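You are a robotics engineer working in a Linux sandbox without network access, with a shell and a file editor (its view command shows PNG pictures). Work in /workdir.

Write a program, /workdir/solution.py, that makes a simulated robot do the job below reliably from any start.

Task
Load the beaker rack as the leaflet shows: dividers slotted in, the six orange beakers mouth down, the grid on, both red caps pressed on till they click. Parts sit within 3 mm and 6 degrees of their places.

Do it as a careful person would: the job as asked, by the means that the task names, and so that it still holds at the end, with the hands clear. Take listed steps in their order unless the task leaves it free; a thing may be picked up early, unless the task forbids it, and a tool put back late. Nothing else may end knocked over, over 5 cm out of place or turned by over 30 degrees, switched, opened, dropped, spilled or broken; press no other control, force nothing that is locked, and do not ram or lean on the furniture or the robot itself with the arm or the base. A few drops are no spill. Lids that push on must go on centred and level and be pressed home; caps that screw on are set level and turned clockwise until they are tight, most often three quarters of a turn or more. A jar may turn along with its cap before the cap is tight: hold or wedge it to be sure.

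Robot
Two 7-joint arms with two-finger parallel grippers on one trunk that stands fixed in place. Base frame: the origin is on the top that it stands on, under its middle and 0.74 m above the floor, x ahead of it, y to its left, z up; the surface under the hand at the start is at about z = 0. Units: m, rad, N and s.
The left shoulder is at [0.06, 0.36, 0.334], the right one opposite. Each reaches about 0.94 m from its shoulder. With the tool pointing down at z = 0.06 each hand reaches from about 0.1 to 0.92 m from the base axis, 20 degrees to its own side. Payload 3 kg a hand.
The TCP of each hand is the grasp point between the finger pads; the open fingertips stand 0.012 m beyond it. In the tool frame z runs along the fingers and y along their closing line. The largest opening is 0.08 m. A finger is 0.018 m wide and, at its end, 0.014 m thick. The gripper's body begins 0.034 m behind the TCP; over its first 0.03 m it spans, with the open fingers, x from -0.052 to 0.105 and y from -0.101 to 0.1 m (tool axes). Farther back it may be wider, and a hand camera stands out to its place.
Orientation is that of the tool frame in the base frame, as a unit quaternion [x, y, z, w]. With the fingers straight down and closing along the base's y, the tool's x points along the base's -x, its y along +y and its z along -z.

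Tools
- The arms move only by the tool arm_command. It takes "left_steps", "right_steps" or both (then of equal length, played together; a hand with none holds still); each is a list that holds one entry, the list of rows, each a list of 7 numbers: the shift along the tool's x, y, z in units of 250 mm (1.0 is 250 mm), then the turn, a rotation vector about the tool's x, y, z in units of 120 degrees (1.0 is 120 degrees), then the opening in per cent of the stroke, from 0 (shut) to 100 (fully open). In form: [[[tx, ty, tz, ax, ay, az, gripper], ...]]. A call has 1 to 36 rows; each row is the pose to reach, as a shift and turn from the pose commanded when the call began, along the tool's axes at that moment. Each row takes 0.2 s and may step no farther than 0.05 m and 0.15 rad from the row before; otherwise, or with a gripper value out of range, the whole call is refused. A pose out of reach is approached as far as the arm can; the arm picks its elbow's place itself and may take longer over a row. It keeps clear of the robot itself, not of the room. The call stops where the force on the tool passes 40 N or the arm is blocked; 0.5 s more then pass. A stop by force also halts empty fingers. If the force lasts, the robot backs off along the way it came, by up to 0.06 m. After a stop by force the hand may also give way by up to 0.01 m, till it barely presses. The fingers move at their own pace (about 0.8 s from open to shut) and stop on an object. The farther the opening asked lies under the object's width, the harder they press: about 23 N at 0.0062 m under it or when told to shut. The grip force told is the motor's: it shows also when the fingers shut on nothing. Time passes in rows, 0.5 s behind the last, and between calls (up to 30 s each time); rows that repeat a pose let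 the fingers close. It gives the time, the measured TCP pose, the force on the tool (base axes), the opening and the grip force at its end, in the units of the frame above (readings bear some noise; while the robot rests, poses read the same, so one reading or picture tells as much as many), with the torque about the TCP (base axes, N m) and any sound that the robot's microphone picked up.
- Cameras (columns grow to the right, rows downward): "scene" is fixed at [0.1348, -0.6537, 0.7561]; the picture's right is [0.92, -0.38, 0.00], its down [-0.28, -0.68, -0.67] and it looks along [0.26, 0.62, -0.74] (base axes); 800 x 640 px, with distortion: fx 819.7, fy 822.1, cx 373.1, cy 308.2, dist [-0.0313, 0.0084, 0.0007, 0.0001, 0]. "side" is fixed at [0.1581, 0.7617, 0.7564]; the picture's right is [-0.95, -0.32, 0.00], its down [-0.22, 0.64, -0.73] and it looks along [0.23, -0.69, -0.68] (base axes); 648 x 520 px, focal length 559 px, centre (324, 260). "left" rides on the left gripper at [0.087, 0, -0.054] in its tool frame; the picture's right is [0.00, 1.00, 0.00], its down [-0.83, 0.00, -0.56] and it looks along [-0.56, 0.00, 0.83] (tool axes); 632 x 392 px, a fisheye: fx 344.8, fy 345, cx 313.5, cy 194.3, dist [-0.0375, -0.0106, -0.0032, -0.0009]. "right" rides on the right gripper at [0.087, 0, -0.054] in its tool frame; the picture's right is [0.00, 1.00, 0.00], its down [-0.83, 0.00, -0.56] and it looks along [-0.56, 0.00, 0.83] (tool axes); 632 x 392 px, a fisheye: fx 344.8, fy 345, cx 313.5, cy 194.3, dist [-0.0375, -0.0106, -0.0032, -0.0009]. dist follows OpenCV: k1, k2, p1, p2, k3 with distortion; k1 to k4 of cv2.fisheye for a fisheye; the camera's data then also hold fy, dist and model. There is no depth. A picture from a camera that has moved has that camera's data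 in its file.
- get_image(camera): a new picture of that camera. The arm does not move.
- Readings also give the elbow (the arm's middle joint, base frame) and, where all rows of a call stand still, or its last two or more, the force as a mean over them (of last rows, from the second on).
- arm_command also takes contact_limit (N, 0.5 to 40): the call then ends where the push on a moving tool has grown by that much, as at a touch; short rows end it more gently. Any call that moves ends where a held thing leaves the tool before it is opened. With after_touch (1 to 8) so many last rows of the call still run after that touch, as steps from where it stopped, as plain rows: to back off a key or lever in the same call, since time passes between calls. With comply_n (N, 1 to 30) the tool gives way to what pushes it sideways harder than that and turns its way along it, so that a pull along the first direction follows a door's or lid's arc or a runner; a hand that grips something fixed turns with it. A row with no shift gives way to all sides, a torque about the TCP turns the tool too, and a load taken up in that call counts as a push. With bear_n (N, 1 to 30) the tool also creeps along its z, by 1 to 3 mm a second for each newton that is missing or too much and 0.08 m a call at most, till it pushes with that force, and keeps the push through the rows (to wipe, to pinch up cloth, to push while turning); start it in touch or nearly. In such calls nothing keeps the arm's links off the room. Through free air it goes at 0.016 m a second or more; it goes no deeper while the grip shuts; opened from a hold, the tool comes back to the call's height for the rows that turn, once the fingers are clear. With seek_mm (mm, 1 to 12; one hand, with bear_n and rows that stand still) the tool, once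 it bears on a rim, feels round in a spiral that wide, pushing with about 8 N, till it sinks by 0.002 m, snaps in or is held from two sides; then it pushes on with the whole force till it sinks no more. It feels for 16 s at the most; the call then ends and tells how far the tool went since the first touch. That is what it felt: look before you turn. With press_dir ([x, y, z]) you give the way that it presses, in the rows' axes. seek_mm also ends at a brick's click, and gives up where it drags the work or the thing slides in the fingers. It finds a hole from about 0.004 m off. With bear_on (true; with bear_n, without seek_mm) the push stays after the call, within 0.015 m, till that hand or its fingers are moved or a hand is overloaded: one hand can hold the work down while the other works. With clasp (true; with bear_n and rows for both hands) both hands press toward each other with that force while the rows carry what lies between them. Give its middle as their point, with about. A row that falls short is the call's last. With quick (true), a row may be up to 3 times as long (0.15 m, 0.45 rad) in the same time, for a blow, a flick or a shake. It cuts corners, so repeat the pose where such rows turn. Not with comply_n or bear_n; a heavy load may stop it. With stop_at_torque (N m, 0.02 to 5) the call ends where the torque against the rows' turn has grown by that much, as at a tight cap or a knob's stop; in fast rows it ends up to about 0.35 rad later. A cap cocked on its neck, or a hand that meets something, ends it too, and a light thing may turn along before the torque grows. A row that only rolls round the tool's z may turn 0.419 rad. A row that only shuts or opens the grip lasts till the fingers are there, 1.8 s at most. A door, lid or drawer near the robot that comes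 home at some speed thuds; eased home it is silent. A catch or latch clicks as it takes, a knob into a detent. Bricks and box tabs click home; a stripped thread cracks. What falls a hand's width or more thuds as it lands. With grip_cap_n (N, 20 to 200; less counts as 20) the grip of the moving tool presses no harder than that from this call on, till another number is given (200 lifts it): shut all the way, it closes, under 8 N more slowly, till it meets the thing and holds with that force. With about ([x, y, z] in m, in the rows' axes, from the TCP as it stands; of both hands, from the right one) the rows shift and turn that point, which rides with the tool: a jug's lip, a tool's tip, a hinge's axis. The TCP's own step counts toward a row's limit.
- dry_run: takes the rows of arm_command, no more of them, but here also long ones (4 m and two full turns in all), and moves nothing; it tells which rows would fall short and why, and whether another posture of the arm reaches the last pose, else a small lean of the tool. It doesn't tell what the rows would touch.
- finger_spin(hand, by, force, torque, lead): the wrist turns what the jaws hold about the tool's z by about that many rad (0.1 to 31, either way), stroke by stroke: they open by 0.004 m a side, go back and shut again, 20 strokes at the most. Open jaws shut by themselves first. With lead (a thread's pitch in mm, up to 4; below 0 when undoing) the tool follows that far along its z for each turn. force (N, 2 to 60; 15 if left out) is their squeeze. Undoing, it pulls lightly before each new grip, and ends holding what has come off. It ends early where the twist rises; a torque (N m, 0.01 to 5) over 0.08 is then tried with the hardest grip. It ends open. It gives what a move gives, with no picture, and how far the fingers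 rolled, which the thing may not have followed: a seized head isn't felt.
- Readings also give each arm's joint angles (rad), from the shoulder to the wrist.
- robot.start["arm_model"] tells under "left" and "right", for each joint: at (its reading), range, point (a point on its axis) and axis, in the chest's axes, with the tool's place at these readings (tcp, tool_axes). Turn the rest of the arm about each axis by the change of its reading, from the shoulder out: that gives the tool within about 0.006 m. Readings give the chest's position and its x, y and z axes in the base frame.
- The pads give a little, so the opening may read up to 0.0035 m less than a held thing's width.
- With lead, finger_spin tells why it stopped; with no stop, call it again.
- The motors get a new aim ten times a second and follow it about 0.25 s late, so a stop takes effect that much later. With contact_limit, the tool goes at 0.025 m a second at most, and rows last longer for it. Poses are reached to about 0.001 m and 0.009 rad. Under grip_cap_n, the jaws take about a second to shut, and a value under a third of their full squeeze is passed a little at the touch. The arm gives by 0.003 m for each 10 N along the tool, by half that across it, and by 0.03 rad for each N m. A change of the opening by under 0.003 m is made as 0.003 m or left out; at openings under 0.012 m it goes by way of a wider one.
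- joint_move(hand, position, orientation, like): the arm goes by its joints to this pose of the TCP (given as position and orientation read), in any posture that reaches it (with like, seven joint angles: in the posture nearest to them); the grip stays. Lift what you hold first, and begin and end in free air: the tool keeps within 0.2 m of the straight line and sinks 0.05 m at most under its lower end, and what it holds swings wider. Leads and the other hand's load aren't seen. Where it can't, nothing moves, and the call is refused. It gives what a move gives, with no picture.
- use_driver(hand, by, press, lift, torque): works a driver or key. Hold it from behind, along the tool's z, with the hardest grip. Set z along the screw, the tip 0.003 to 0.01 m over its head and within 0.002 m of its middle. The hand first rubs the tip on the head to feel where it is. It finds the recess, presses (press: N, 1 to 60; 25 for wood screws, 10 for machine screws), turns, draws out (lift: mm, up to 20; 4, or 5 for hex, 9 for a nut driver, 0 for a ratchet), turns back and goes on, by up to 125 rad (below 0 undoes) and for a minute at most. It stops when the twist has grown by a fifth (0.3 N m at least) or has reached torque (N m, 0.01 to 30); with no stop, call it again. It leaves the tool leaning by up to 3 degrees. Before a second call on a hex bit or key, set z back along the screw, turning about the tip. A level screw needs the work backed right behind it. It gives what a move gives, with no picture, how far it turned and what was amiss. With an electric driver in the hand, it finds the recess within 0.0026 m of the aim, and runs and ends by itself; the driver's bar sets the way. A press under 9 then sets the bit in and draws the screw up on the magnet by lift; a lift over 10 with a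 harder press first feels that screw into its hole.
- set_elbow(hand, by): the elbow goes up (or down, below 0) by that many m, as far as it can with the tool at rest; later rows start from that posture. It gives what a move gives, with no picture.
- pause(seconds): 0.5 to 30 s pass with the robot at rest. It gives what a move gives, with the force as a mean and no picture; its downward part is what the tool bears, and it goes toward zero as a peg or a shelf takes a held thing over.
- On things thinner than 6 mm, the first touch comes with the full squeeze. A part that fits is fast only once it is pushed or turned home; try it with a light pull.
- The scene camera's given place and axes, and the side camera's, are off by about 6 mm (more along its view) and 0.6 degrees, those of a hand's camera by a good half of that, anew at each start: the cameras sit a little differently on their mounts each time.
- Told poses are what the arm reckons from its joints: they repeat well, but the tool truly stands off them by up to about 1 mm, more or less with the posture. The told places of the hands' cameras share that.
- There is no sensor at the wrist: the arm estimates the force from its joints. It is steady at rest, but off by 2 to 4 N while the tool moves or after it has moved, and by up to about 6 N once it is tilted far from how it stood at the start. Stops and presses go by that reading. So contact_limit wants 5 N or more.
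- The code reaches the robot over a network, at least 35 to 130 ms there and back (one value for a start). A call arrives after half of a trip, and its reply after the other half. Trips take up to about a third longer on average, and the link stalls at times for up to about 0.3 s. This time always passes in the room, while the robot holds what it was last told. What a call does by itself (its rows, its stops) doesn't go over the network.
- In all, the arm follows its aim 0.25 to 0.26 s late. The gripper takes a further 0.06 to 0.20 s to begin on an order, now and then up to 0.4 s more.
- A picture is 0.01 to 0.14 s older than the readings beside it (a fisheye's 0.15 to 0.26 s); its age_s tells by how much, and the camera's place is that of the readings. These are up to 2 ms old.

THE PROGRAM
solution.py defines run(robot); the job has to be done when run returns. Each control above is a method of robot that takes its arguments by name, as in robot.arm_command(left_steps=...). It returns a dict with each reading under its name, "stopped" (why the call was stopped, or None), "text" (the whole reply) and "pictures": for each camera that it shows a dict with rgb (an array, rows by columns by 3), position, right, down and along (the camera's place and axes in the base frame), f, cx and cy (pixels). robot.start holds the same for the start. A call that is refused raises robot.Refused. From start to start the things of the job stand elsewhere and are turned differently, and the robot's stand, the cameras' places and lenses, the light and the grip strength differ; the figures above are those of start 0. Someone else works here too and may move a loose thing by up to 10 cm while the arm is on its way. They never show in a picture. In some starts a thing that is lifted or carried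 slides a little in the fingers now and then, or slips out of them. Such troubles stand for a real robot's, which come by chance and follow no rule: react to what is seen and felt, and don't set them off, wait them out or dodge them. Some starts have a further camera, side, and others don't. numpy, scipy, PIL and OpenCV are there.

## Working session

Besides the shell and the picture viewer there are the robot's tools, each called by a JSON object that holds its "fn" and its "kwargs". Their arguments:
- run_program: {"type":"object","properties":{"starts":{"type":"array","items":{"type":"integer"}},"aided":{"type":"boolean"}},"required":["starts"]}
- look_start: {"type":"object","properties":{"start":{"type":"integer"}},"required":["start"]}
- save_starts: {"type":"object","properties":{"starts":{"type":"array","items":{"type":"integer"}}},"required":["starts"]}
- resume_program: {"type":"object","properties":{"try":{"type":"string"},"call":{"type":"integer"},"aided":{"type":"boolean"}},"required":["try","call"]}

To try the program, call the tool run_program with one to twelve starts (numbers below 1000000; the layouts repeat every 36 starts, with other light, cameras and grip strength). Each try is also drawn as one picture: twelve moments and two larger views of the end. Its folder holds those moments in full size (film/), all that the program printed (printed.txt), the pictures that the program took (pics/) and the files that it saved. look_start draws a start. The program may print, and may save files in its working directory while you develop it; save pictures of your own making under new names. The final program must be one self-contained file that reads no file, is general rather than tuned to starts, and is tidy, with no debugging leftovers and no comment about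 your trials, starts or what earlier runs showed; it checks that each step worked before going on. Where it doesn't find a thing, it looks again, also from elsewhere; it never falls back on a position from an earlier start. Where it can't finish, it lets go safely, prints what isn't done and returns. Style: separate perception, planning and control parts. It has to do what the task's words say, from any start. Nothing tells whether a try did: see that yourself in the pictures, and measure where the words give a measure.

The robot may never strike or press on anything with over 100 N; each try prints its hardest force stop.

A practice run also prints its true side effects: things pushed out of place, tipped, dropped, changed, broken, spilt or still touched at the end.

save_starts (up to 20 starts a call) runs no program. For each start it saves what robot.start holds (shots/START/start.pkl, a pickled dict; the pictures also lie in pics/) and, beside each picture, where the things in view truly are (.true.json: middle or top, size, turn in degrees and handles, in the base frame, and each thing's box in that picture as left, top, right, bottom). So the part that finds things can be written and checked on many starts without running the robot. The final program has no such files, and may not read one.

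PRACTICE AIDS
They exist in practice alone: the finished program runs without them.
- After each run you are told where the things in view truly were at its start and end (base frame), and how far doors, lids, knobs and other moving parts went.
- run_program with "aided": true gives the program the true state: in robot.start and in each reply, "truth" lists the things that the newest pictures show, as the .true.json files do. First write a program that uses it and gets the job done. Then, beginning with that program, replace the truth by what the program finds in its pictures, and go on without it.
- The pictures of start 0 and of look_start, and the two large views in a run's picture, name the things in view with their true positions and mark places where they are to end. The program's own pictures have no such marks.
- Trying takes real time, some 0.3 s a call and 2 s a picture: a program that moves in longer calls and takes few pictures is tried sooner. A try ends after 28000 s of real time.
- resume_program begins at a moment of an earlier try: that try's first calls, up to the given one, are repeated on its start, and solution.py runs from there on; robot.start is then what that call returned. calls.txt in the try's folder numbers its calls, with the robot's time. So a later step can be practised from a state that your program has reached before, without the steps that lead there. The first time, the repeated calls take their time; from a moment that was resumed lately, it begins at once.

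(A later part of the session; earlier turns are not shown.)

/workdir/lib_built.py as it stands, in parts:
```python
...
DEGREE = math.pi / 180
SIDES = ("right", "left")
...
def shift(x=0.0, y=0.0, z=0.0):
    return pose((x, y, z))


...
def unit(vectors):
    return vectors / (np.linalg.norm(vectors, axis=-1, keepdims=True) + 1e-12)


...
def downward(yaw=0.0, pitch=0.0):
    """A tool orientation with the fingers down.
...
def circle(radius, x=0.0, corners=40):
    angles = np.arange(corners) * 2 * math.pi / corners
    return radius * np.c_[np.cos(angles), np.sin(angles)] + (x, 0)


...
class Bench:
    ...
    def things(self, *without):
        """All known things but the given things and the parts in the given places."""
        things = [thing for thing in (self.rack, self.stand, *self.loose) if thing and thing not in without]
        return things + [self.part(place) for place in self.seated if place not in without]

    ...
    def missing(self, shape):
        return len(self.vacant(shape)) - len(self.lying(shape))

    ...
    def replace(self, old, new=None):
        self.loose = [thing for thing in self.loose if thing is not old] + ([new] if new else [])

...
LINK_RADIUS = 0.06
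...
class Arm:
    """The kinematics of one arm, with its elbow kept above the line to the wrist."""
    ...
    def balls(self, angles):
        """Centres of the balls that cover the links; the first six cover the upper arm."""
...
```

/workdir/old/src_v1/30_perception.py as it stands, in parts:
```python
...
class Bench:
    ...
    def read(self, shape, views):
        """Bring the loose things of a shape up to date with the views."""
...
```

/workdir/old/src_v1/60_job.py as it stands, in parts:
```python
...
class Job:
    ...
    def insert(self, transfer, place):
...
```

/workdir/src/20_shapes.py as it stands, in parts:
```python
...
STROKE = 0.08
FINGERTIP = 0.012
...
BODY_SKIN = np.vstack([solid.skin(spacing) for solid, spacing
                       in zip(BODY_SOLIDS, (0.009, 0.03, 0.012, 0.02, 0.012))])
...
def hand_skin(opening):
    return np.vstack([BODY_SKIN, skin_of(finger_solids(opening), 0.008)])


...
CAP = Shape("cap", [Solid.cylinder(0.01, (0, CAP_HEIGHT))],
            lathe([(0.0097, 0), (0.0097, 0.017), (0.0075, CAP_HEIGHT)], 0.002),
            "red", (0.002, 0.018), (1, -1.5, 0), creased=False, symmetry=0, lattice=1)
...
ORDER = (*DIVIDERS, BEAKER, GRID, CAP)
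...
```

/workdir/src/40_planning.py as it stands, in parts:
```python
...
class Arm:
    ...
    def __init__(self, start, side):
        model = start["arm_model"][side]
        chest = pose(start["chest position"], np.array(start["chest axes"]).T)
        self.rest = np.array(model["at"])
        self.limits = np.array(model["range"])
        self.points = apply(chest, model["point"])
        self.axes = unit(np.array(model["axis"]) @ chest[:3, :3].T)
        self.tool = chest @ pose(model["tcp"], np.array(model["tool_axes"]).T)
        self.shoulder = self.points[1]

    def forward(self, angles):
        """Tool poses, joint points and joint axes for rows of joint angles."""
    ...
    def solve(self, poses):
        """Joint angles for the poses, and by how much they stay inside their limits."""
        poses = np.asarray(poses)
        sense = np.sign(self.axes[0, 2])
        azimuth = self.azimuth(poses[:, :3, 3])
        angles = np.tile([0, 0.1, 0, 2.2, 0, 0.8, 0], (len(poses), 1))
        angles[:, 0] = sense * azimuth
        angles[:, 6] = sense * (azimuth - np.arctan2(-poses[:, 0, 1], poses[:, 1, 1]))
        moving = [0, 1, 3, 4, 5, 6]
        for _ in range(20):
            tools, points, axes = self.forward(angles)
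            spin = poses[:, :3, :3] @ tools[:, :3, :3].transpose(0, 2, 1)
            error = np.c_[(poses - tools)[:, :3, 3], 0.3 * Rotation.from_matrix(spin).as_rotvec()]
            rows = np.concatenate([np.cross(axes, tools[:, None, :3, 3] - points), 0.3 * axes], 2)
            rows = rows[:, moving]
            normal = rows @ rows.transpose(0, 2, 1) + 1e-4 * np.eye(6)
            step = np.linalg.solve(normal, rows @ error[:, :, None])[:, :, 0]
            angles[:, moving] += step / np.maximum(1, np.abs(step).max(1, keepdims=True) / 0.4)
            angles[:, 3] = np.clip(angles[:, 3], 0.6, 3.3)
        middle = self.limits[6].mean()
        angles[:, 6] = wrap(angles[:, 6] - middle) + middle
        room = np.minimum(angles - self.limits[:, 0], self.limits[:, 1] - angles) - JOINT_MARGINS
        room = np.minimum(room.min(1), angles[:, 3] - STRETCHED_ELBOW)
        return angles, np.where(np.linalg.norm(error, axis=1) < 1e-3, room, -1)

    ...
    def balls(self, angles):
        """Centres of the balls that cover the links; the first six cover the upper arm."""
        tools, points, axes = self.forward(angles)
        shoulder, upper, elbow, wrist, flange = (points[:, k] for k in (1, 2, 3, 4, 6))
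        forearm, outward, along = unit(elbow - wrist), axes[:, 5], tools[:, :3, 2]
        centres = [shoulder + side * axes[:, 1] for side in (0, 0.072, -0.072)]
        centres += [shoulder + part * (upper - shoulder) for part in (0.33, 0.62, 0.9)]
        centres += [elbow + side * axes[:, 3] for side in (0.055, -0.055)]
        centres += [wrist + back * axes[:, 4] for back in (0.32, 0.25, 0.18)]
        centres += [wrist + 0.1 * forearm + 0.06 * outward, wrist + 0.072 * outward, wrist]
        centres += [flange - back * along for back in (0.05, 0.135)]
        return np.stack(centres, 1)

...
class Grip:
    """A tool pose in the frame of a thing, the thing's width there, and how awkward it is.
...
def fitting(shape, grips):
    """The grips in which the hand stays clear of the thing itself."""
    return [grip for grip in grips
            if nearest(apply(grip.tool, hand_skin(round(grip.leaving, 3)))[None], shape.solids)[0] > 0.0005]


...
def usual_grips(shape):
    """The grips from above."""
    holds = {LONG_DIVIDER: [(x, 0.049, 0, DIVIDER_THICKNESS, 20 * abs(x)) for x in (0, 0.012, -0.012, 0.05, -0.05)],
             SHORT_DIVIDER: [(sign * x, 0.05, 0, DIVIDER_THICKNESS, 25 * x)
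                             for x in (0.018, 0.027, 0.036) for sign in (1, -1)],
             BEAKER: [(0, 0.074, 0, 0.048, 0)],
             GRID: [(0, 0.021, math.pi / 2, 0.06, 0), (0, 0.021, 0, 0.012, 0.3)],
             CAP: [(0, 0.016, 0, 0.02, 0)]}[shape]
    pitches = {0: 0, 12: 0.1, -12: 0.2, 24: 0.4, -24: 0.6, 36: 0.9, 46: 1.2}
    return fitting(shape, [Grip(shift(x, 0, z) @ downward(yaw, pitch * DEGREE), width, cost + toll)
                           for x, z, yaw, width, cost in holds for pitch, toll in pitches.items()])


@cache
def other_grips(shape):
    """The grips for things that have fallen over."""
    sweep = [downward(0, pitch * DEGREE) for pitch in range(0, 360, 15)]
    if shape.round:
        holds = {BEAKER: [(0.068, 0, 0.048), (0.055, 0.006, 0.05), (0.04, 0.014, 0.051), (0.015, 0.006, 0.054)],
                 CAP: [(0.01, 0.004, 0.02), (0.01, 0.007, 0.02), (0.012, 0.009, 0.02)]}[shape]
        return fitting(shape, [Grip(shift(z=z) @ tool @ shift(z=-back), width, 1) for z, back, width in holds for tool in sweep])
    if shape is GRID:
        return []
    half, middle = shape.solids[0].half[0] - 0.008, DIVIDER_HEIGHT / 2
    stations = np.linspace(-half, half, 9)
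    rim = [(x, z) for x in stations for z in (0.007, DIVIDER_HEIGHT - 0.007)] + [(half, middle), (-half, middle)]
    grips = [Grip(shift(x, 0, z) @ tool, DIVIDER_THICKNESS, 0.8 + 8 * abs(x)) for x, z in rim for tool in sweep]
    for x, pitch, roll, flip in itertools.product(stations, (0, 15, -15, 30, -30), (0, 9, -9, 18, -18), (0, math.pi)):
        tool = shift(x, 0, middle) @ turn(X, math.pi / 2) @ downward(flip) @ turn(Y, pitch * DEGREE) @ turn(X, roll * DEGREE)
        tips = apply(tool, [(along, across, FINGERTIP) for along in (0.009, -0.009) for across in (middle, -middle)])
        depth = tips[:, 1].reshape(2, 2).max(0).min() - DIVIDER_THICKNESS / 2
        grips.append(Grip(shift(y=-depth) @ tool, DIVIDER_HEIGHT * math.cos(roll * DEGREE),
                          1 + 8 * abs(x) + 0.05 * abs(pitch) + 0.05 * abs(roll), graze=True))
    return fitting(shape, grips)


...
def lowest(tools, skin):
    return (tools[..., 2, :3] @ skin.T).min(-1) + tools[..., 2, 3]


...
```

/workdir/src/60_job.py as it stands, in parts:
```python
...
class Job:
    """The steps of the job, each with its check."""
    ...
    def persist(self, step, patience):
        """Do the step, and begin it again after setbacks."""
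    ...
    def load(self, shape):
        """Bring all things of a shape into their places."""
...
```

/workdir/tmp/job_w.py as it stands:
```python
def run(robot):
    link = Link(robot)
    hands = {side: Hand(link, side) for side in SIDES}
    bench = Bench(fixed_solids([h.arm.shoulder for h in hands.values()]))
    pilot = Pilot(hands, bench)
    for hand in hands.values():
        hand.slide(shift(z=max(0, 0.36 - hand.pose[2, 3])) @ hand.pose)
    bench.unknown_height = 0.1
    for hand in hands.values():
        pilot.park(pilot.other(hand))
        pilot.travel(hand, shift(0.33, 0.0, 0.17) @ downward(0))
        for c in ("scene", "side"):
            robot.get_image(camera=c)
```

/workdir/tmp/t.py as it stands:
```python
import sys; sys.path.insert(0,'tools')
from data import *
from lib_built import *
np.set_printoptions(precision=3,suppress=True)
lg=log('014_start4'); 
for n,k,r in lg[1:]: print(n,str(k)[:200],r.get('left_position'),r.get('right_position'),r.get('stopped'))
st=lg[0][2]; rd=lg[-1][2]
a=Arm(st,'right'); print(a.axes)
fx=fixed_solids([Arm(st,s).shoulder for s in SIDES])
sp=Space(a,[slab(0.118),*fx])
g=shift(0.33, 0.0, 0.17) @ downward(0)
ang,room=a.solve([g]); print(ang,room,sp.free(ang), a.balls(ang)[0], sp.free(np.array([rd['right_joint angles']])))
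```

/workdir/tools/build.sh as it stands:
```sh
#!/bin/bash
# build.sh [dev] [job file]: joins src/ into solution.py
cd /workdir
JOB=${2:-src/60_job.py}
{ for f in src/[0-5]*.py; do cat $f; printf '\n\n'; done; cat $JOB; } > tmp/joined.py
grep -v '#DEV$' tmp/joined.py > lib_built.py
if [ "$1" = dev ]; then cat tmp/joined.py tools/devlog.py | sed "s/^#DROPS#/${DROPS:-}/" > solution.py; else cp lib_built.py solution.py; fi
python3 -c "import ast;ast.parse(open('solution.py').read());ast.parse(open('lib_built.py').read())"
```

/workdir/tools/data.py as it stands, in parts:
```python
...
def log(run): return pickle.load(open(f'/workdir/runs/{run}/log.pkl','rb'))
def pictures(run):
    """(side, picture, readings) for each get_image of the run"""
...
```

```bash
cd /workdir; python3 - <<'EOF'
p='src/40_planning.py'; s=open(p).read()
s=s.replace("forearm, outward, along = unit(elbow - wrist), axes[:, 5], tools[:, :3, 2]","forearm, inward, along = -self.sense * axes[:, 4], self.sense * axes[:, 5], tools[:, :3, 2]")
s=s.replace("[wrist + back * axes[:, 4] for back in (0.32, 0.25, 0.18)]","[wrist + back * forearm for back in (0.32, 0.25, 0.18)]")
s=s.replace("0.06 * outward, wrist + 0.072 * outward","0.06 * inward, wrist + 0.072 * inward")
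s=s.replace("        self.shoulder = self.points[1]\n","        self.shoulder = self.points[1]\n        self.sense = np.sign(self.axes[0, 2])   # the arms are mirror images of each other\n")
s=s.replace("        sense = np.sign(self.axes[0, 2])\n        azimuth","        azimuth").replace("angles[:, 0] = sense * azimuth","angles[:, 0] = self.sense * azimuth").replace("angles[:, 6] = sense * (","angles[:, 6] = self.sense * (")
open(p,'w').write(s)
EOF
tools/build.sh dev tmp/job_w.py; python3 tmp/t.py | tail -18
```

```text
 [ 0.304  0.953 -0.001]
 [ 0.    -0.001 -1.   ]]
[[ 0.927 -0.007  0.     2.56   0.     0.588  0.927]] [0.447] [0.04] [[ 0.06  -0.36   0.334]
 [ 0.002 -0.317  0.334]
 [ 0.117 -0.403  0.334]
 [ 0.059 -0.36   0.438]
 [ 0.059 -0.361  0.53 ]
 [ 0.059 -0.361  0.619]
 [ 0.064 -0.263  0.651]
 [ 0.152 -0.329  0.651]
 [ 0.171 -0.212  0.643]
 [ 0.194 -0.181  0.585]
 [ 0.217 -0.15   0.527]
 [ 0.196 -0.079  0.46 ]
 [ 0.22  -0.027  0.377]
 [ 0.277 -0.07   0.377]
 [ 0.33   0.     0.32 ]
 [ 0.33   0.     0.405]] [0.04]
```

{"fn": "run_program", "kwargs": {"starts": [4], "aided": true}}

```text
start 4: the program ran to its end; ended at 17 s after 10 calls; force stops 0; side effects: none; picture: runs/015_start4/film.png
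truly, at the start (base frame, m): 
truly, at the end (base frame, m):
```

```bash
cd /workdir; cat > tmp/t11.py <<'EOF'
import sys; sys.path.insert(0,'tools')
from data import *
from lib_built import *
ims=[]; st=log('015_start4')[0][2]
for cam,p,rd in pictures('015_start4'):
    im=p['rgb'][...,::-1].copy(); R=np.array([p['right'],p['down'],p['along']])
    def pr(P):
        q=(P-p['position'])@R.T; return q[...,:2]/q[...,2:]*p['f']+(p['cx'],p['cy']), q[...,2]
    for side in SIDES:
        a=Arm(st,side); ang=np.array([rd[side+'_joint angles']])
        for k,c in enumerate(a.balls(ang)[0]):
            u,z=pr(c)
            if z>0.1: cv2.circle(im,tuple(int(x) for x in u),int(LINK_RADIUS/z*p['f']),(0,0,255) if k in (11,12) else (255,0,0),1)
    ims.append(cv2.resize(im,(640,512)))
cv2.imwrite('tmp/a.png',np.vstack([np.hstack(ims[:2]),np.hstack(ims[2:])]))
EOF
python3 tmp/t11.py
```

```text
(no output)
```

View /workdir/tmp/a.png

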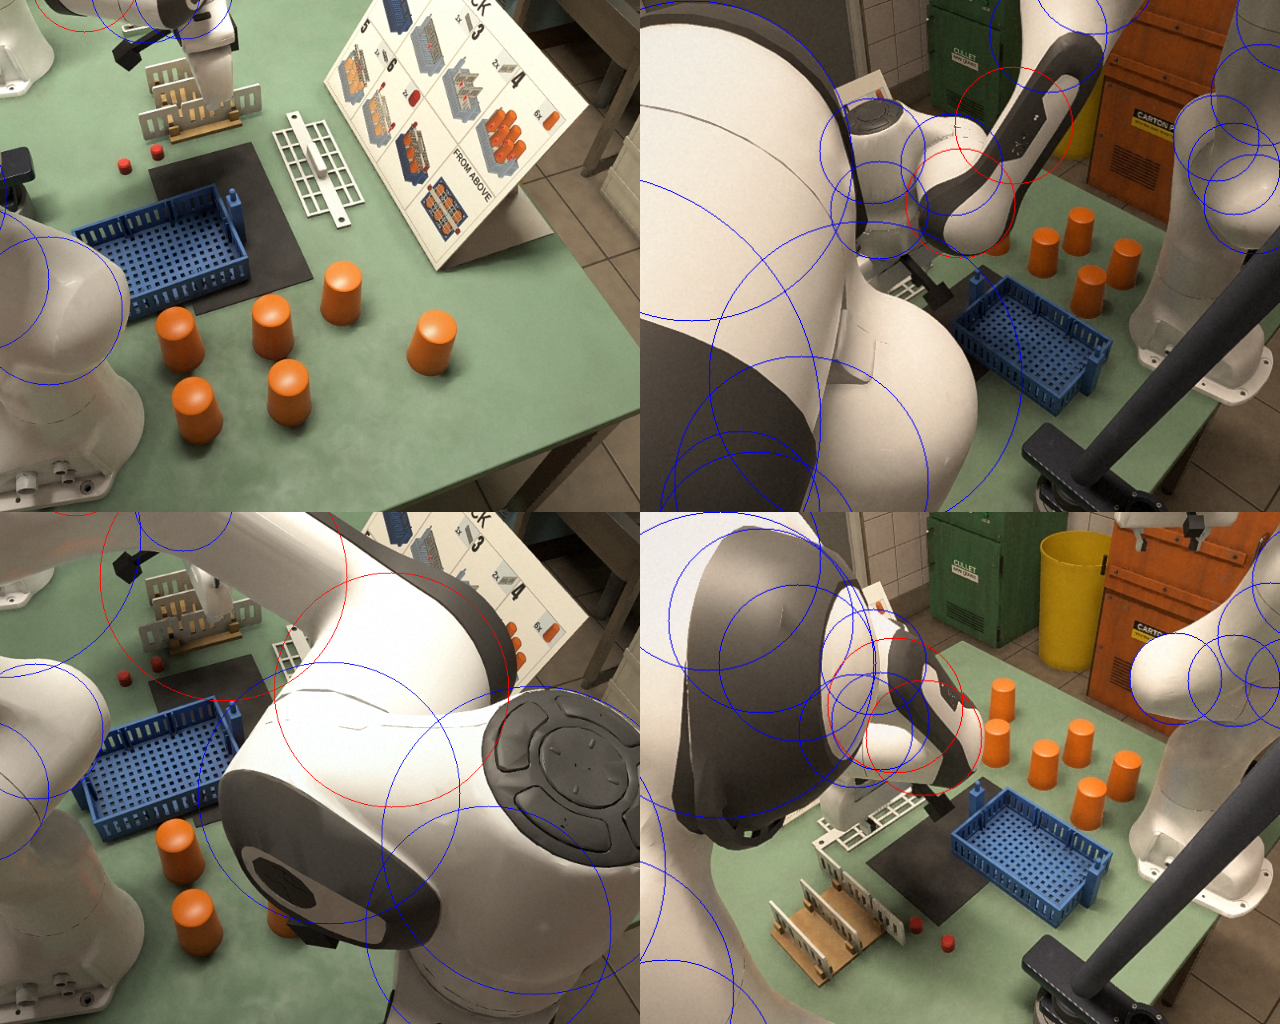

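```bash
cd /workdir; python3 - <<'EOF'
p='src/40_planning.py'; s=open(p).read()
old=s[s.index("    pitches = {0: 0"):s.index("@cache\ndef other_grips")]
new='''    tolls = {0: 0, 12: 0.1, -12: 0.2, 24: 0.4, -24: 0.6, 36: 0.9, -36: 1.1, 46: 1.2}
    grips = []
    for (x, z, yaw, width, cost), (pitch, toll) in itertools.product(holds, tolls.items()):
        tool = downward(yaw, pitch * DEGREE)
        dip = lowest(tool, hand_skin(STROKE)[len(BODY_SKIN):]) + FINGERTIP
        grips.append(Grip(shift(x, 0, z - dip * (shape is CAP)) @ tool, width, cost + toll))
    return fitting(shape, grips)


'''
s=s.replace(old,new)
open(p,'w').write(s)
EOF
tools/build.sh dev; timeout 500 python3 tmp/t9.py | sed -n 8,56p
```

```text
    right 0/-0 no reach -1.0 [ 0.36 -4.71  0.    3.3   0.    4.03  0.36]
    right 0/12 no reach -1.0 [ 0.36 -0.43  0.    3.3   0.18  0.41  0.18]
    right 0/-12 no reach -1.0 [ 0.6  -6.07  0.    3.3   0.17  5.54  0.46]
    right 0/24 no reach -0.21 [ 0.34 -0.27  0.    3.21  0.05  0.62  0.03]
    right 0/-24 no reach -0.21 [ 0.34 -0.27  0.    3.21  0.05  0.62 -3.11]
    right 0/36 no reach -0.06 [ 0.33 -0.11  0.    3.07  0.05  0.81  0.02]
    right 0/-36 no reach -0.06 [ 0.33 -0.11  0.    3.07  0.05  0.81 -3.12]
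    right 0/46 6 spin 4 hand 4 link 4 room 0.01 top 0.03 4 [ 0.64  0.    0.    3.   -0.36  0.94 -0.07]
    left 0/-0 20 spin 22 hand -8 link -17 room 0.71 top 0.69 -54 [1.37 0.74 0.   1.66 0.   0.74 0.84]
    left 0/12 22 spin 21 hand -24 link -44 room 0.51 top 0.48 -38 [1.34 0.83 0.   1.46 0.13 1.03 0.48]
    left 0/-12 20 spin 12 hand 16 link -26 room 0.65 top 0.63 -24 [ 1.33  0.77  0.    1.6   0.28  0.84 -2.  ]
    left 0/24 22 spin 21 hand -17 link -42 room 0.24 top 0.20 -37 [1.31 0.98 0.   1.19 0.21 1.35 0.44]
    left 0/-24 18 spin 12 hand 9 link -9 room 0.57 top 0.56 -7 [ 1.28  0.82  0.    1.52  0.49  0.99 -2.17]
    left 0/36 18 spin 5 hand 9 link -12 room 0.56 top 0.09 -20 [1.42 0.69 0.   1.84 1.49 0.24 1.31]
    left 0/-36 12 spin 12 hand 5 link 5 room 0.47 top 0.48 7 [ 1.23  0.88  0.    1.42  0.65  1.17 -2.27]
    left 0/46 15 spin 5 hand 1 link 1 room 0.80 top 0.59 -19 [1.39 0.69 0.   1.83 1.95 0.34 0.85]
[ 0.319 -0.159  0.107]
    right 0/-0 20 spin 0 hand 5 link 5 room 0.05 top 0.05 17 [ 0.66 -0.13  0.    2.96 -0.05  0.31  0.66]
    right 0/12 21 spin 0 hand 5 link 5 room 0.16 top 0.17 17 [ 0.64 -0.09  0.    2.84  0.19  0.56  0.43]
    right 0/-12 16 spin 12 hand 5 link 5 room 0.16 top 0.17 17 [ 0.64 -0.09  0.    2.84  0.19  0.56 -2.72]
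    right 0/24 22 spin 0 hand 5 link 5 room 0.29 top 0.30 17 [ 0.59 -0.01  0.    2.71  0.28  0.81  0.32]
    right 0/-24 13 spin 12 hand 5 link 5 room 0.29 top 0.30 17 [ 0.59 -0.01  0.    2.71  0.28  0.81 -2.82]
    right 0/36 22 spin 0 hand 5 link 5 room 0.43 top 0.43 17 [0.53 0.1  0.   2.58 0.31 1.04 0.25]
    right 0/-36 14 spin 12 hand 5 link 5 room 0.43 top 0.43 17 [ 0.53  0.1   0.    2.58  0.31  1.04 -2.89]
    right 0/46 22 spin 0 hand 5 link 5 room 0.54 top 0.54 17 [0.5  0.2  0.   2.47 0.33 1.22 0.22]
    left 0/-0 20 spin 12 hand 5 link 5 room 0.89 top 0.89 17 [ 1.11  0.42  0.    2.12 -0.03  0.59 -1.97]
    left 0/12 22 spin 0 hand 5 link 5 room 0.96 top 0.94 17 [1.07 0.45 0.   2.04 0.26 0.75 0.92]
    left 0/-12 19 spin 12 hand 5 link 5 room 0.97 top 0.97 17 [ 1.07  0.45  0.    2.04  0.26  0.75 -2.22]
    left 0/24 23 spin 0 hand 5 link 5 room 0.99 top 0.99 17 [1.02 0.5  0.   1.94 0.44 0.95 0.76]
    left 0/-24 18 spin 12 hand 5 link 5 room 0.99 top 0.99 17 [ 1.02  0.5   0.    1.94  0.44  0.95 -2.38]
    left 0/36 24 spin 0 hand 5 link 5 room 0.88 top 0.88 17 [0.97 0.58 0.   1.83 0.56 1.16 0.66]
    left 0/-36 15 spin 12 hand 5 link 5 room 0.88 top 0.88 17 [ 0.97  0.58  0.    1.83  0.56  1.16 -2.48]
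    left 0/46 22 spin 0 hand 5 link 5 room 0.78 top 0.78 17 [0.92 0.65 0.   1.73 0.64 1.33 0.61]
[ 0.094 -0.168  0.103]
    right 0/-0 no reach -1.0 [ 1.4  -0.64  0.    3.3  -0.05  0.41  1.4 ]
    right 0/12 no reach -0.22 [ 1.4  -0.49  0.    3.22 -0.01  0.62  0.07]
    right 0/-12 no reach -0.22 [ 1.4  -0.49  0.    3.22 -0.01  0.62 -3.08]
    right 0/24 no reach -0.07 [ 1.4  -0.33  0.    3.08  0.    0.81  0.05]
    right 0/-24 no reach -0.07 [ 1.4  -0.33  0.    3.08  0.    0.81 -3.09]
    right 0/36 6 spin 7 hand 4 link 4 room 0.05 top 0.06 14 [ 1.55 -0.18  0.    2.96 -0.24  0.99 -0.12]
    right 0/-36 6 spin 15 hand 4 link 4 room 0.03 top 0.04 17 [ 1.23 -0.2   0.    2.98  0.27  0.97 -2.95]
    right 0/46 10 spin 5 hand 4 link 4 room 0.19 top 0.19 17 [ 1.39 -0.02  0.    2.82  0.01  1.15  0.03]
    left 0/-0 21 spin 22 hand 4 link -10 room 0.71 top 0.71 -13 [ 1.51  0.32  0.    2.3  -0.04  0.51  1.06]
    left 0/12 21 spin 2 hand 4 link 2 room 0.19 top 0.12 -9 [1.51 0.3  0.   2.35 0.42 0.41 1.69]
    left 0/-12 19 spin 14 hand 4 link 2 room 0.66 top 0.65 -9 [ 1.51  0.3   0.    2.35  0.42  0.41 -1.45]
    left 0/24 24 spin 2 hand 4 link 4 room 0.65 top 0.53 16 [1.49 0.3  0.   2.34 0.91 0.45 1.23]
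    left 0/-24 17 spin 14 hand 4 link 4 room 0.66 top 0.64 16 [ 1.49  0.3   0.    2.34  0.91  0.45 -1.91]
    left 0/36 23 spin 1 hand 5 link 5 room 0.74 top 0.72 17 [1.39 0.34 0.   2.27 1.02 0.73 0.84]
    left 0/-36 14 spin 15 hand 4 link 4 room 0.65 top 0.60 17 [ 1.5   0.3   0.    2.36  1.52  0.43 -2.24]
```

```bash
cd /workdir; ls shots/4 shots/4/pics; python3 - <<'EOF'
import json,glob
for f in sorted(glob.glob('shots/4/**/*.true.json',recursive=True)):
    d=json.load(open(f)); print(f, type(d), len(d))
d=json.load(open(sorted(glob.glob('shots/4/**/*scene.true.json',recursive=True))[0]))
print(str(d)[:2500])
EOF
```

```text
shots/4:
pics
start.pkl

shots/4/pics:
000_left.json
000_left.png
000_right.json
000_right.png
000_scene.json
000_scene.png
000_side.json
000_side.pngTraceback (most recent call last):
  File "<stdin>", line 4, in <module>
IndexError: list index out of range
```

```bash
cd /workdir; find . -name '*.true.json' | head; python3 - <<'EOF'
import pickle,glob
for r in sorted(glob.glob('runs/*/log.pkl')):
    lg=pickle.load(open(r,'rb')); n=sum('truth' in x[2] and len(x[2]['truth'])>0 for x in lg); print(r,len(lg),n, end=' | ')
lg=pickle.load(open('runs/015_start4/log.pkl','rb'))
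for x in lg:
    print(x[0],len(x[2].get('truth',[])))
EOF
cat shots/4/pics/000_scene.json; cat runs/011_start10/printed.txt | head -20
```

```text
./shots/23/pics/000_side.true.json
./shots/23/pics/000_scene.true.json
./shots/23/pics/000_right.true.json
./shots/23/pics/000_left.true.json
./shots/8/pics/000_side.true.json
./shots/8/pics/000_scene.true.json
./shots/8/pics/000_right.true.json
./shots/8/pics/000_left.true.json
./shots/35/pics/000_side.true.json
./shots/35/pics/000_scene.true.json
runs/007_start0/log.pkl 41 0 | runs/007_start1/log.pkl 41 0 | runs/007_start15/log.pkl 41 41 | runs/007_start2/log.pkl 41 0 | runs/007_start23/log.pkl 39 39 | runs/007_start27/log.pkl 41 41 | runs/007_start3/log.pkl 41 0 | runs/007_start35/log.pkl 41 41 | runs/007_start4/log.pkl 41 0 | runs/007_start5/log.pkl 41 0 | runs/007_start8/log.pkl 41 41 | runs/007_start9/log.pkl 41 41 | runs/008_start9/log.pkl 28 28 | runs/009_start9/log.pkl 55 55 | runs/010_start0/log.pkl 68 0 | runs/010_start15/log.pkl 66 66 | runs/010_start2/log.pkl 110 0 | runs/010_start3/log.pkl 162 0 | runs/011_start0/log.pkl 361 167 | runs/011_start10/log.pkl 351 131 | runs/011_start11/log.pkl 333 118 | runs/011_start12/log.pkl 34 0 | runs/011_start2/log.pkl 303 0 | runs/011_start3/log.pkl 314 71 | runs/011_start5/log.pkl 329 92 | runs/011_start7/log.pkl 189 0 | runs/012_start12/log.pkl 65 0 | runs/014_start4/log.pkl 4 0 | runs/015_start4/log.pkl 11 0 | start 0
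arm_command 0
arm_command 0
joint_move 0
joint_move 0
get_image 0
get_image 0
joint_move 0
joint_move 0
get_image 0
get_image 0
{"position": [0.1959, -0.755, 0.8135], "right": [0.9368, -0.35, 0.0], "down": [-0.2809, -0.7518, -0.5966], "along": [0.2088, 0.5589, -0.8025], "f": 874.7, "cx": 373.1, "cy": 308.2, "fy": 877.3, "dist": [-0.0313, 0.0084, 0.0007, 0.0001, 0], "model": "radial", "age_s": 0.096}
```

```bash
cd /workdir; cat > tools/job_survey.py <<'EOF'


def run(robot):
    import pickle
    job = Job(robot)
    job.persist(job.survey, 2)
    b = job.bench
    pickle.dump(dict(things=[(t.shape.name, t.pose, t.support) for t in b.things() + b.leaflets], table=b.table, bare=b.bare,
                     mounts={s: h.camera.mount for s, h in job.hands.items()}), open("bench.pkl", "wb"))
    print([b.missing(s) for s in ORDER], len(b.leaflets))
EOF
cat src/60_job.py tools/job_survey.py > tmp/job_s.py; tools/build.sh dev tmp/job_s.py
```

```text
(no output)
```

{"fn": "run_program", "kwargs": {"starts": [0,1,2,3,4,5,6,7,8,9,10,11], "aided": true}}

```text
start 0: the program ran to its end; ended at 85 s after 54 calls; force stops 0; side effects: none; picture: runs/016_start0/film.png
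truly, at the start (base frame, m): 
truly, at the end (base frame, m): 
[0, 0, 0, 0, 0] 3

start 1: the program ran to its end; ended at 85 s after 55 calls; force stops 0; side effects: none; picture: runs/016_start1/film.png
truly, at the start (base frame, m): 
truly, at the end (base frame, m): 
[0, 0, 0, 0, 0] 2

start 2: the program ran to its end; ended at 86 s after 54 calls; force stops 0; side effects: none; picture: runs/016_start2/film.png
truly, at the start (base frame, m): 
truly, at the end (base frame, m): 
[0, 0, 0, 0, 0] 2

start 3: the program ran to its end; ended at 89 s after 53 calls; force stops 0; side effects: none; picture: runs/016_start3/film.png
truly, at the start (base frame, m): 
truly, at the end (base frame, m): 
[0, 0, 0, 0, 0] 2

start 4: the program ran to its end; ended at 91 s after 55 calls; force stops 0; side effects: none; picture: runs/016_start4/film.png
truly, at the start (base frame, m): 
truly, at the end (base frame, m): 
[0, 0, 0, 0, 0] 3

start 5: the program ran to its end; ended at 85 s after 53 calls; force stops 0; side effects: none; picture: runs/016_start5/film.png
truly, at the start (base frame, m): 
truly, at the end (base frame, m): 
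[0, 0, 0, 0, 0] 2

start 6: the program ran to its end; ended at 91 s after 54 calls; force stops 0; side effects: none; picture: runs/016_start6/film.png
truly, at the start (base frame, m): small blue beaker rack middle [0.255, -0.011, 0.057], turned -160.0 degrees; long divider middle [0.335, 0.228, 0.036], turned 0.0 degrees; short divider middle [0.335, 0.28, 0.036], turned 0.0 degrees; short divider middle [0.335, 0.332, 0.036], turned 0.0 degrees; orange beaker middle [0.247, -0.168, 0.04], turned 3.0 degrees; orange beaker middle [0.133, -0.215, 0.04], turned 2.0 degrees; orange beaker middle [0.348, -0.169, 0.04], turned -2.0 degrees; orange beaker middle [0.299, -0.29, 0.04], turned -28.0 degrees; orange beaker middle [0.458, -0.164, 0.04], turned -30.0 degrees; orange beaker middle [0.473, -0.287, 0.04], turned 11.0 degrees; hold-down grid middle [0.48, 0.035, 0.014], turned -93.0 degrees; red locking cap middle [0.386, 0.446, 0.01], turned -124.0 degrees; red locking cap middle [0.181, 0.185, 0.01], turned 24.0 degrees; beaker rack leaflet middle [0.648, -0.013, 0.133], turned -90.0 degrees
truly, at the end (base frame, m): small blue beaker rack middle [0.255, -0.011, 0.057], turned -160.0 degrees; long divider middle [0.335, 0.228, 0.036], turned 0.0 degrees; short divider middle [0.335, 0.28, 0.036], turned 0.0 degrees; short divider middle [0.335, 0.332, 0.036], turned 0.0 degrees; orange beaker middle [0.247, -0.168, 0.04], turned 3.0 degrees; orange beaker middle [0.133, -0.215, 0.04], turned 2.0 degrees; orange beaker middle [0.348, -0.169, 0.04], turned -2.0 degrees; orange beaker middle [0.299, -0.29, 0.04], turned -28.0 degrees; orange beaker middle [0.458, -0.164, 0.04], turned -30.0 degrees; orange beaker middle [0.473, -0.287, 0.04], turned 11.0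 degrees; hold-down grid middle [0.48, 0.035, 0.014], turned -93.0 degrees; red locking cap middle [0.386, 0.446, 0.01], turned -124.0 degrees; red locking cap middle [0.181, 0.185, 0.01], turned 24.0 degrees; spacer sleeve middle [0.315, 0.595, 0.015], turned 0.0 degrees; black thumb nut middle [0.373, 0.595, 0.009], turned 0.0 degrees; knurled brass nozzle middle [0.431, 0.595, 0.02], turned 0.0 degrees
[0, 0, 0, 0, 0] 2

start 7: the program ran to its end; ended at 84 s after 54 calls; force stops 0; side effects: none; picture: runs/016_start7/film.png
truly, at the start (base frame, m): 
truly, at the end (base frame, m): 
[0, 0, 0, 0, 0] 2

start 8: the program ran to its end; ended at 92 s after 55 calls; force stops 0; side effects: none; picture: runs/016_start8/film.png
truly, at the start (base frame, m): small blue beaker rack middle [0.204, -0.011, 0.057], turned 162.0 degrees; long divider middle [0.335, 0.178, 0.036], turned 0.0 degrees; short divider middle [0.335, 0.23, 0.036], turned 0.0 degrees; short divider middle [0.335, 0.282, 0.036], turned 0.0 degrees; orange beaker middle [0.142, -0.18, 0.04], turned -29.0 degrees; orange beaker middle [0.195, -0.284, 0.04], turned -14.0 degrees; orange beaker middle [0.342, -0.223, 0.04], turned -8.0 degrees; orange beaker middle [0.347, -0.319, 0.04], turned -26.0 degrees; orange beaker middle [0.471, -0.203, 0.04], turned -18.0 degrees; orange beaker middle [0.439, -0.357, 0.04], turned 34.0 degrees; hold-down grid middle [0.478, -0.005, 0.014], turned -93.0 degrees; red locking cap middle [0.276, 0.134, 0.01], turned -97.0 degrees; red locking cap middle [0.199, 0.212, 0.01], turned -42.0 degrees; beaker rack leaflet middle [0.662, 0.025, 0.133], turned -90.0 degrees
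truly, at the end (base frame, m): small blue beaker rack middle [0.204, -0.011, 0.057], turned 162.0 degrees; long divider middle [0.335, 0.178, 0.036], turned 0.0 degrees; short divider middle [0.335, 0.23, 0.036], turned 0.0 degrees; short divider middle [0.335, 0.282, 0.036], turned 0.0 degrees; orange beaker middle [0.142, -0.18, 0.04], turned -29.0 degrees; orange beaker middle [0.195, -0.284, 0.04], turned -14.0 degrees; orange beaker middle [0.342, -0.223, 0.04], turned -8.0 degrees; orange beaker middle [0.347, -0.319, 0.04], turned -26.0 degrees; orange beaker middle [0.471, -0.203, 0.04], turned -18.0 degrees; orange beaker middle [0.439, -0.357, 0.04], turned 34.0 degrees; hold-down grid middle [0.478, -0.005, 0.014], turned -93.0 degrees; red locking cap middle [0.276, 0.134, 0.01], turned -97.0 degrees; red locking cap middle [0.199, 0.212, 0.01], turned -42.0 degrees; spacer sleeve middle [0.315, 0.545, 0.015], turned 0.0 degrees; black thumb nut middle [0.373, 0.545, 0.009], turned 0.0 degrees; knurled brass nozzle middle [0.431, 0.545, 0.02], turned 0.0 degrees
[0, 0, 0, 0, 0] 2

start 9: the program ran to its end; ended at 87 s after 54 calls; force stops 0; side effects: none; picture: runs/016_start9/film.png
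truly, at the start (base frame, m): small blue beaker rack middle [0.25, 0.001, 0.057], turned 33.0 degrees; long divider middle [0.335, 0.178, 0.036], turned 0.0 degrees; short divider middle [0.335, 0.23, 0.036], turned 0.0 degrees; short divider middle [0.335, 0.282, 0.036], turned 0.0 degrees; orange beaker middle [0.26, -0.211, 0.04], turned 6.0 degrees; orange beaker middle [0.154, -0.244, 0.04], turned -11.0 degrees; orange beaker middle [0.35, -0.22, 0.04], turned -28.0 degrees; orange beaker middle [0.304, -0.355, 0.04], turned -5.0 degrees; orange beaker middle [0.444, -0.229, 0.04], turned 14.0 degrees; orange beaker middle [0.492, -0.336, 0.04], turned -26.0 degrees; hold-down grid middle [0.466, 0.023, 0.014], turned -88.0 degrees; red locking cap middle [0.561, 0.23, 0.01], turned 62.0 degrees; red locking cap middle [0.515, 0.238, 0.01], turned 3.0 degrees; beaker rack leaflet middle [0.649, -0.032, 0.133], turned -93.0 degrees; knurled brass nozzle middle [0.479, 0.545, 0.02], turned 0.0 degrees; steel rinse arm middle [0.36, 0.465, 0.007], turned 0.0 degrees
truly, at the end (base frame, m): small blue beaker rack middle [0.25, 0.001, 0.057], turned 33.0 degrees; long divider middle [0.335, 0.178, 0.036], turned 0.0 degrees; short divider middle [0.335, 0.23, 0.036], turned 0.0 degrees; short divider middle [0.335, 0.282, 0.036], turned 0.0 degrees; orange beaker middle [0.26, -0.211, 0.04], turned 6.0 degrees; orange beaker middle [0.154, -0.244, 0.04], turned -11.0 degrees; orange beaker middle [0.35, -0.22, 0.04], turned -28.0 degrees; orange beaker middle [0.304, -0.355, 0.04], turned -5.0 degrees; orange beaker middle [0.444, -0.229, 0.04], turned 14.0 degrees; orange beaker middle [0.492, -0.336, 0.04], turned -26.0 degrees; hold-down grid middle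 [0.466, 0.023, 0.014], turned -88.0 degrees; red locking cap middle [0.561, 0.23, 0.01], turned 62.0 degrees; red locking cap middle [0.515, 0.238, 0.01], turned 3.0 degrees; spacer sleeve middle [0.315, 0.545, 0.015], turned 0.0 degrees; black thumb nut middle [0.373, 0.545, 0.009], turned 0.0 degrees; knurled brass nozzle middle [0.431, 0.545, 0.02], turned 0.0 degrees
[0, 0, 0, 0, 0] 2

start 10: the program ran to its end; ended at 84 s after 54 calls; force stops 0; side effects: none; picture: runs/016_start10/film.png
truly, at the start (base frame, m): 
truly, at the end (base frame, m): 
[0, 0, 0, 0, 0] 2

start 11: the program ran to its end; ended at 86 s after 55 calls; force stops 0; side effects: none; picture: runs/016_start11/film.png
truly, at the start (base frame, m): 
truly, at the end (base frame, m): 
[0, 0, 0, 0, 0] 3
```

{"fn": "run_program", "kwargs": {"starts": [12,13,14,15,16,17,18,19,20,21,22,23], "aided": true}}

```text
start 12: the program ran to its end; ended at 86 s after 54 calls; force stops 0; side effects: none; picture: runs/017_start12/film.png
truly, at the start (base frame, m): 
truly, at the end (base frame, m): 
[0, 0, 0, 0, 0] 3

start 13: the program ran to its end; ended at 86 s after 54 calls; force stops 0; side effects: none; picture: runs/017_start13/film.png
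truly, at the start (base frame, m): 
truly, at the end (base frame, m): 
[0, 0, 0, 0, 0] 2

start 14: the program ran to its end; ended at 90 s after 55 calls; force stops 0; side effects: none; picture: runs/017_start14/film.png
truly, at the start (base frame, m): 
truly, at the end (base frame, m): 
[0, 0, 0, 0, 0] 2

start 15: the program ran to its end; ended at 90 s after 55 calls; force stops 0; side effects: none; picture: runs/017_start15/film.png
truly, at the start (base frame, m): small blue beaker rack middle [0.272, 0.008, 0.057], turned 124.0 degrees; long divider middle [0.335, 0.228, 0.036], turned 0.0 degrees; short divider middle [0.335, 0.28, 0.036], turned 0.0 degrees; short divider middle [0.335, 0.332, 0.036], turned 0.0 degrees; orange beaker middle [0.209, -0.186, 0.04], turned -14.0 degrees; orange beaker middle [0.2, -0.293, 0.04], turned -29.0 degrees; orange beaker middle [0.32, -0.181, 0.04], turned -7.0 degrees; orange beaker middle [0.314, -0.312, 0.04], turned -12.0 degrees; orange beaker middle [0.416, -0.181, 0.04], turned 10.0 degrees; orange beaker middle [0.402, -0.268, 0.04], turned 32.0 degrees; hold-down grid middle [0.474, 0.053, 0.014], turned -91.0 degrees; red locking cap middle [0.608, 0.294, 0.01], turned 132.0 degrees; red locking cap middle [0.49, 0.25, 0.01], turned -56.0 degrees; beaker rack leaflet middle [0.636, -0.014, 0.133], turned -89.0 degrees; knurled brass nozzle middle [0.479, 0.595, 0.02], turned 0.0 degrees
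truly, at the end (base frame, m): small blue beaker rack middle [0.272, 0.008, 0.057], turned 124.0 degrees; long divider middle [0.335, 0.228, 0.036], turned 0.0 degrees; short divider middle [0.335, 0.28, 0.036], turned 0.0 degrees; short divider middle [0.335, 0.332, 0.036], turned 0.0 degrees; orange beaker middle [0.209, -0.186, 0.04], turned -14.0 degrees; orange beaker middle [0.2, -0.293, 0.04], turned -29.0 degrees; orange beaker middle [0.32, -0.181, 0.04], turned -7.0 degrees; orange beaker middle [0.314, -0.312, 0.04], turned -12.0 degrees; orange beaker middle [0.416, -0.181, 0.04], turned 10.0 degrees; orange beaker middle [0.402, -0.268, 0.04], turned 32.0 degrees; hold-down grid middle [0.474, 0.053, 0.014], turned -91.0 degrees; red locking cap middle [0.608, 0.294, 0.01], turned 132.0 degrees; red locking cap middle [0.49, 0.25, 0.01], turned -56.0 degrees; spacer sleeve middle [0.315, 0.595, 0.015], turned 0.0 degrees; black thumb nut middle [0.373, 0.595, 0.009], turned 0.0 degrees; knurled brass nozzle middle [0.431, 0.595, 0.02], turned 0.0 degrees
[0, 0, 0, 0, 0] 2

start 16: the program ran to its end; ended at 90 s after 55 calls; force stops 0; side effects: none; picture: runs/017_start16/film.png
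truly, at the start (base frame, m): 
truly, at the end (base frame, m): 
[0, 0, 0, 0, 0] 2

start 17: the program ran to its end; ended at 87 s after 54 calls; force stops 0; side effects: none; picture: runs/017_start17/film.png
truly, at the start (base frame, m): 
truly, at the end (base frame, m): 
[0, 0, 0, 0, 0] 2

start 18: the program ran to its end; ended at 89 s after 54 calls; force stops 0; side effects: none; picture: runs/017_start18/film.png
truly, at the start (base frame, m): 
truly, at the end (base frame, m): 
[0, 0, 0, 0, 0] 2

start 19: the program ran to its end; ended at 90 s after 54 calls; force stops 0; side effects: none; picture: runs/017_start19/film.png
truly, at the start (base frame, m): 
truly, at the end (base frame, m): 
[0, 0, 0, 0, 0] 2

start 20: the program ran to its end; ended at 88 s after 54 calls; force stops 0; side effects: none; picture: runs/017_start20/film.png
truly, at the start (base frame, m): 
truly, at the end (base frame, m): 
[0, 0, 0, 0, 0] 2

start 21: the program ran to its end; ended at 91 s after 54 calls; force stops 0; side effects: none; picture: runs/017_start21/film.png
truly, at the start (base frame, m): 
truly, at the end (base frame, m): 
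[0, 0, 0, 0, 0] 2

start 22: the program ran to its end; ended at 79 s after 53 calls; force stops 0; side effects: none; picture: runs/017_start22/film.png
truly, at the start (base frame, m): 
truly, at the end (base frame, m): 
[0, 0, 0, 0, 0] 2

start 23: the program ran to its end; ended at 86 s after 53 calls; force stops 0; side effects: none; picture: runs/017_start23/film.png
truly, at the start (base frame, m): small blue beaker rack middle [0.319, -0.119, 0.057], turned -90.0 degrees; long divider middle [0.335, 0.078, 0.036], turned 0.0 degrees; short divider middle [0.335, 0.13, 0.036], turned 0.0 degrees; short divider middle [0.335, 0.182, 0.036], turned 0.0 degrees; orange beaker middle [0.177, -0.194, 0.04], turned -8.0 degrees; orange beaker middle [0.253, -0.344, 0.04], turned -13.0 degrees; orange beaker middle [0.363, -0.321, 0.04], turned 6.0 degrees; orange beaker middle [0.283, -0.437, 0.04], turned -21.0 degrees; orange beaker middle [0.462, -0.293, 0.04], turned 16.0 degrees; orange beaker middle [0.459, -0.386, 0.04], turned -31.0 degrees; hold-down grid middle [0.477, -0.105, 0.014], turned -92.0 degrees; red locking cap middle [0.476, 0.195, 0.01], turned -151.0 degrees; red locking cap middle [0.539, 0.097, 0.01], turned -128.0 degrees; beaker rack leaflet middle [0.649, -0.239, 0.133], turned -90.0 degrees
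truly, at the end (base frame, m): small blue beaker rack middle [0.319, -0.119, 0.057], turned -90.0 degrees; long divider middle [0.335, 0.078, 0.036], turned 0.0 degrees; short divider middle [0.335, 0.13, 0.036], turned 0.0 degrees; short divider middle [0.335, 0.182, 0.036], turned 0.0 degrees; orange beaker middle [0.177, -0.194, 0.04], turned -8.0 degrees; orange beaker middle [0.253, -0.344, 0.04], turned -13.0 degrees; orange beaker middle [0.363, -0.321, 0.04], turned 6.0 degrees; orange beaker middle [0.283, -0.437, 0.04], turned -21.0 degrees; orange beaker middle [0.462, -0.293, 0.04], turned 16.0 degrees; orange beaker middle [0.459, -0.386, 0.04], turned -31.0 degrees; hold-down grid middle [0.477, -0.105, 0.014], turned -92.0 degrees; red locking cap middle [0.476, 0.195, 0.01], turned -151.0 degrees; red locking cap middle [0.539, 0.097, 0.01], turned -128.0 degrees; beaker rack leaflet middle [0.649, -0.239, 0.133], turned -90.0 degrees; grey wash arm middle [0.255, 0.67, 0.011], turned -90.0 degrees; spacer sleeve middle [0.315, 0.445, 0.015], turned 0.0 degrees
[0, 0, 0, 0, 0] 2
```

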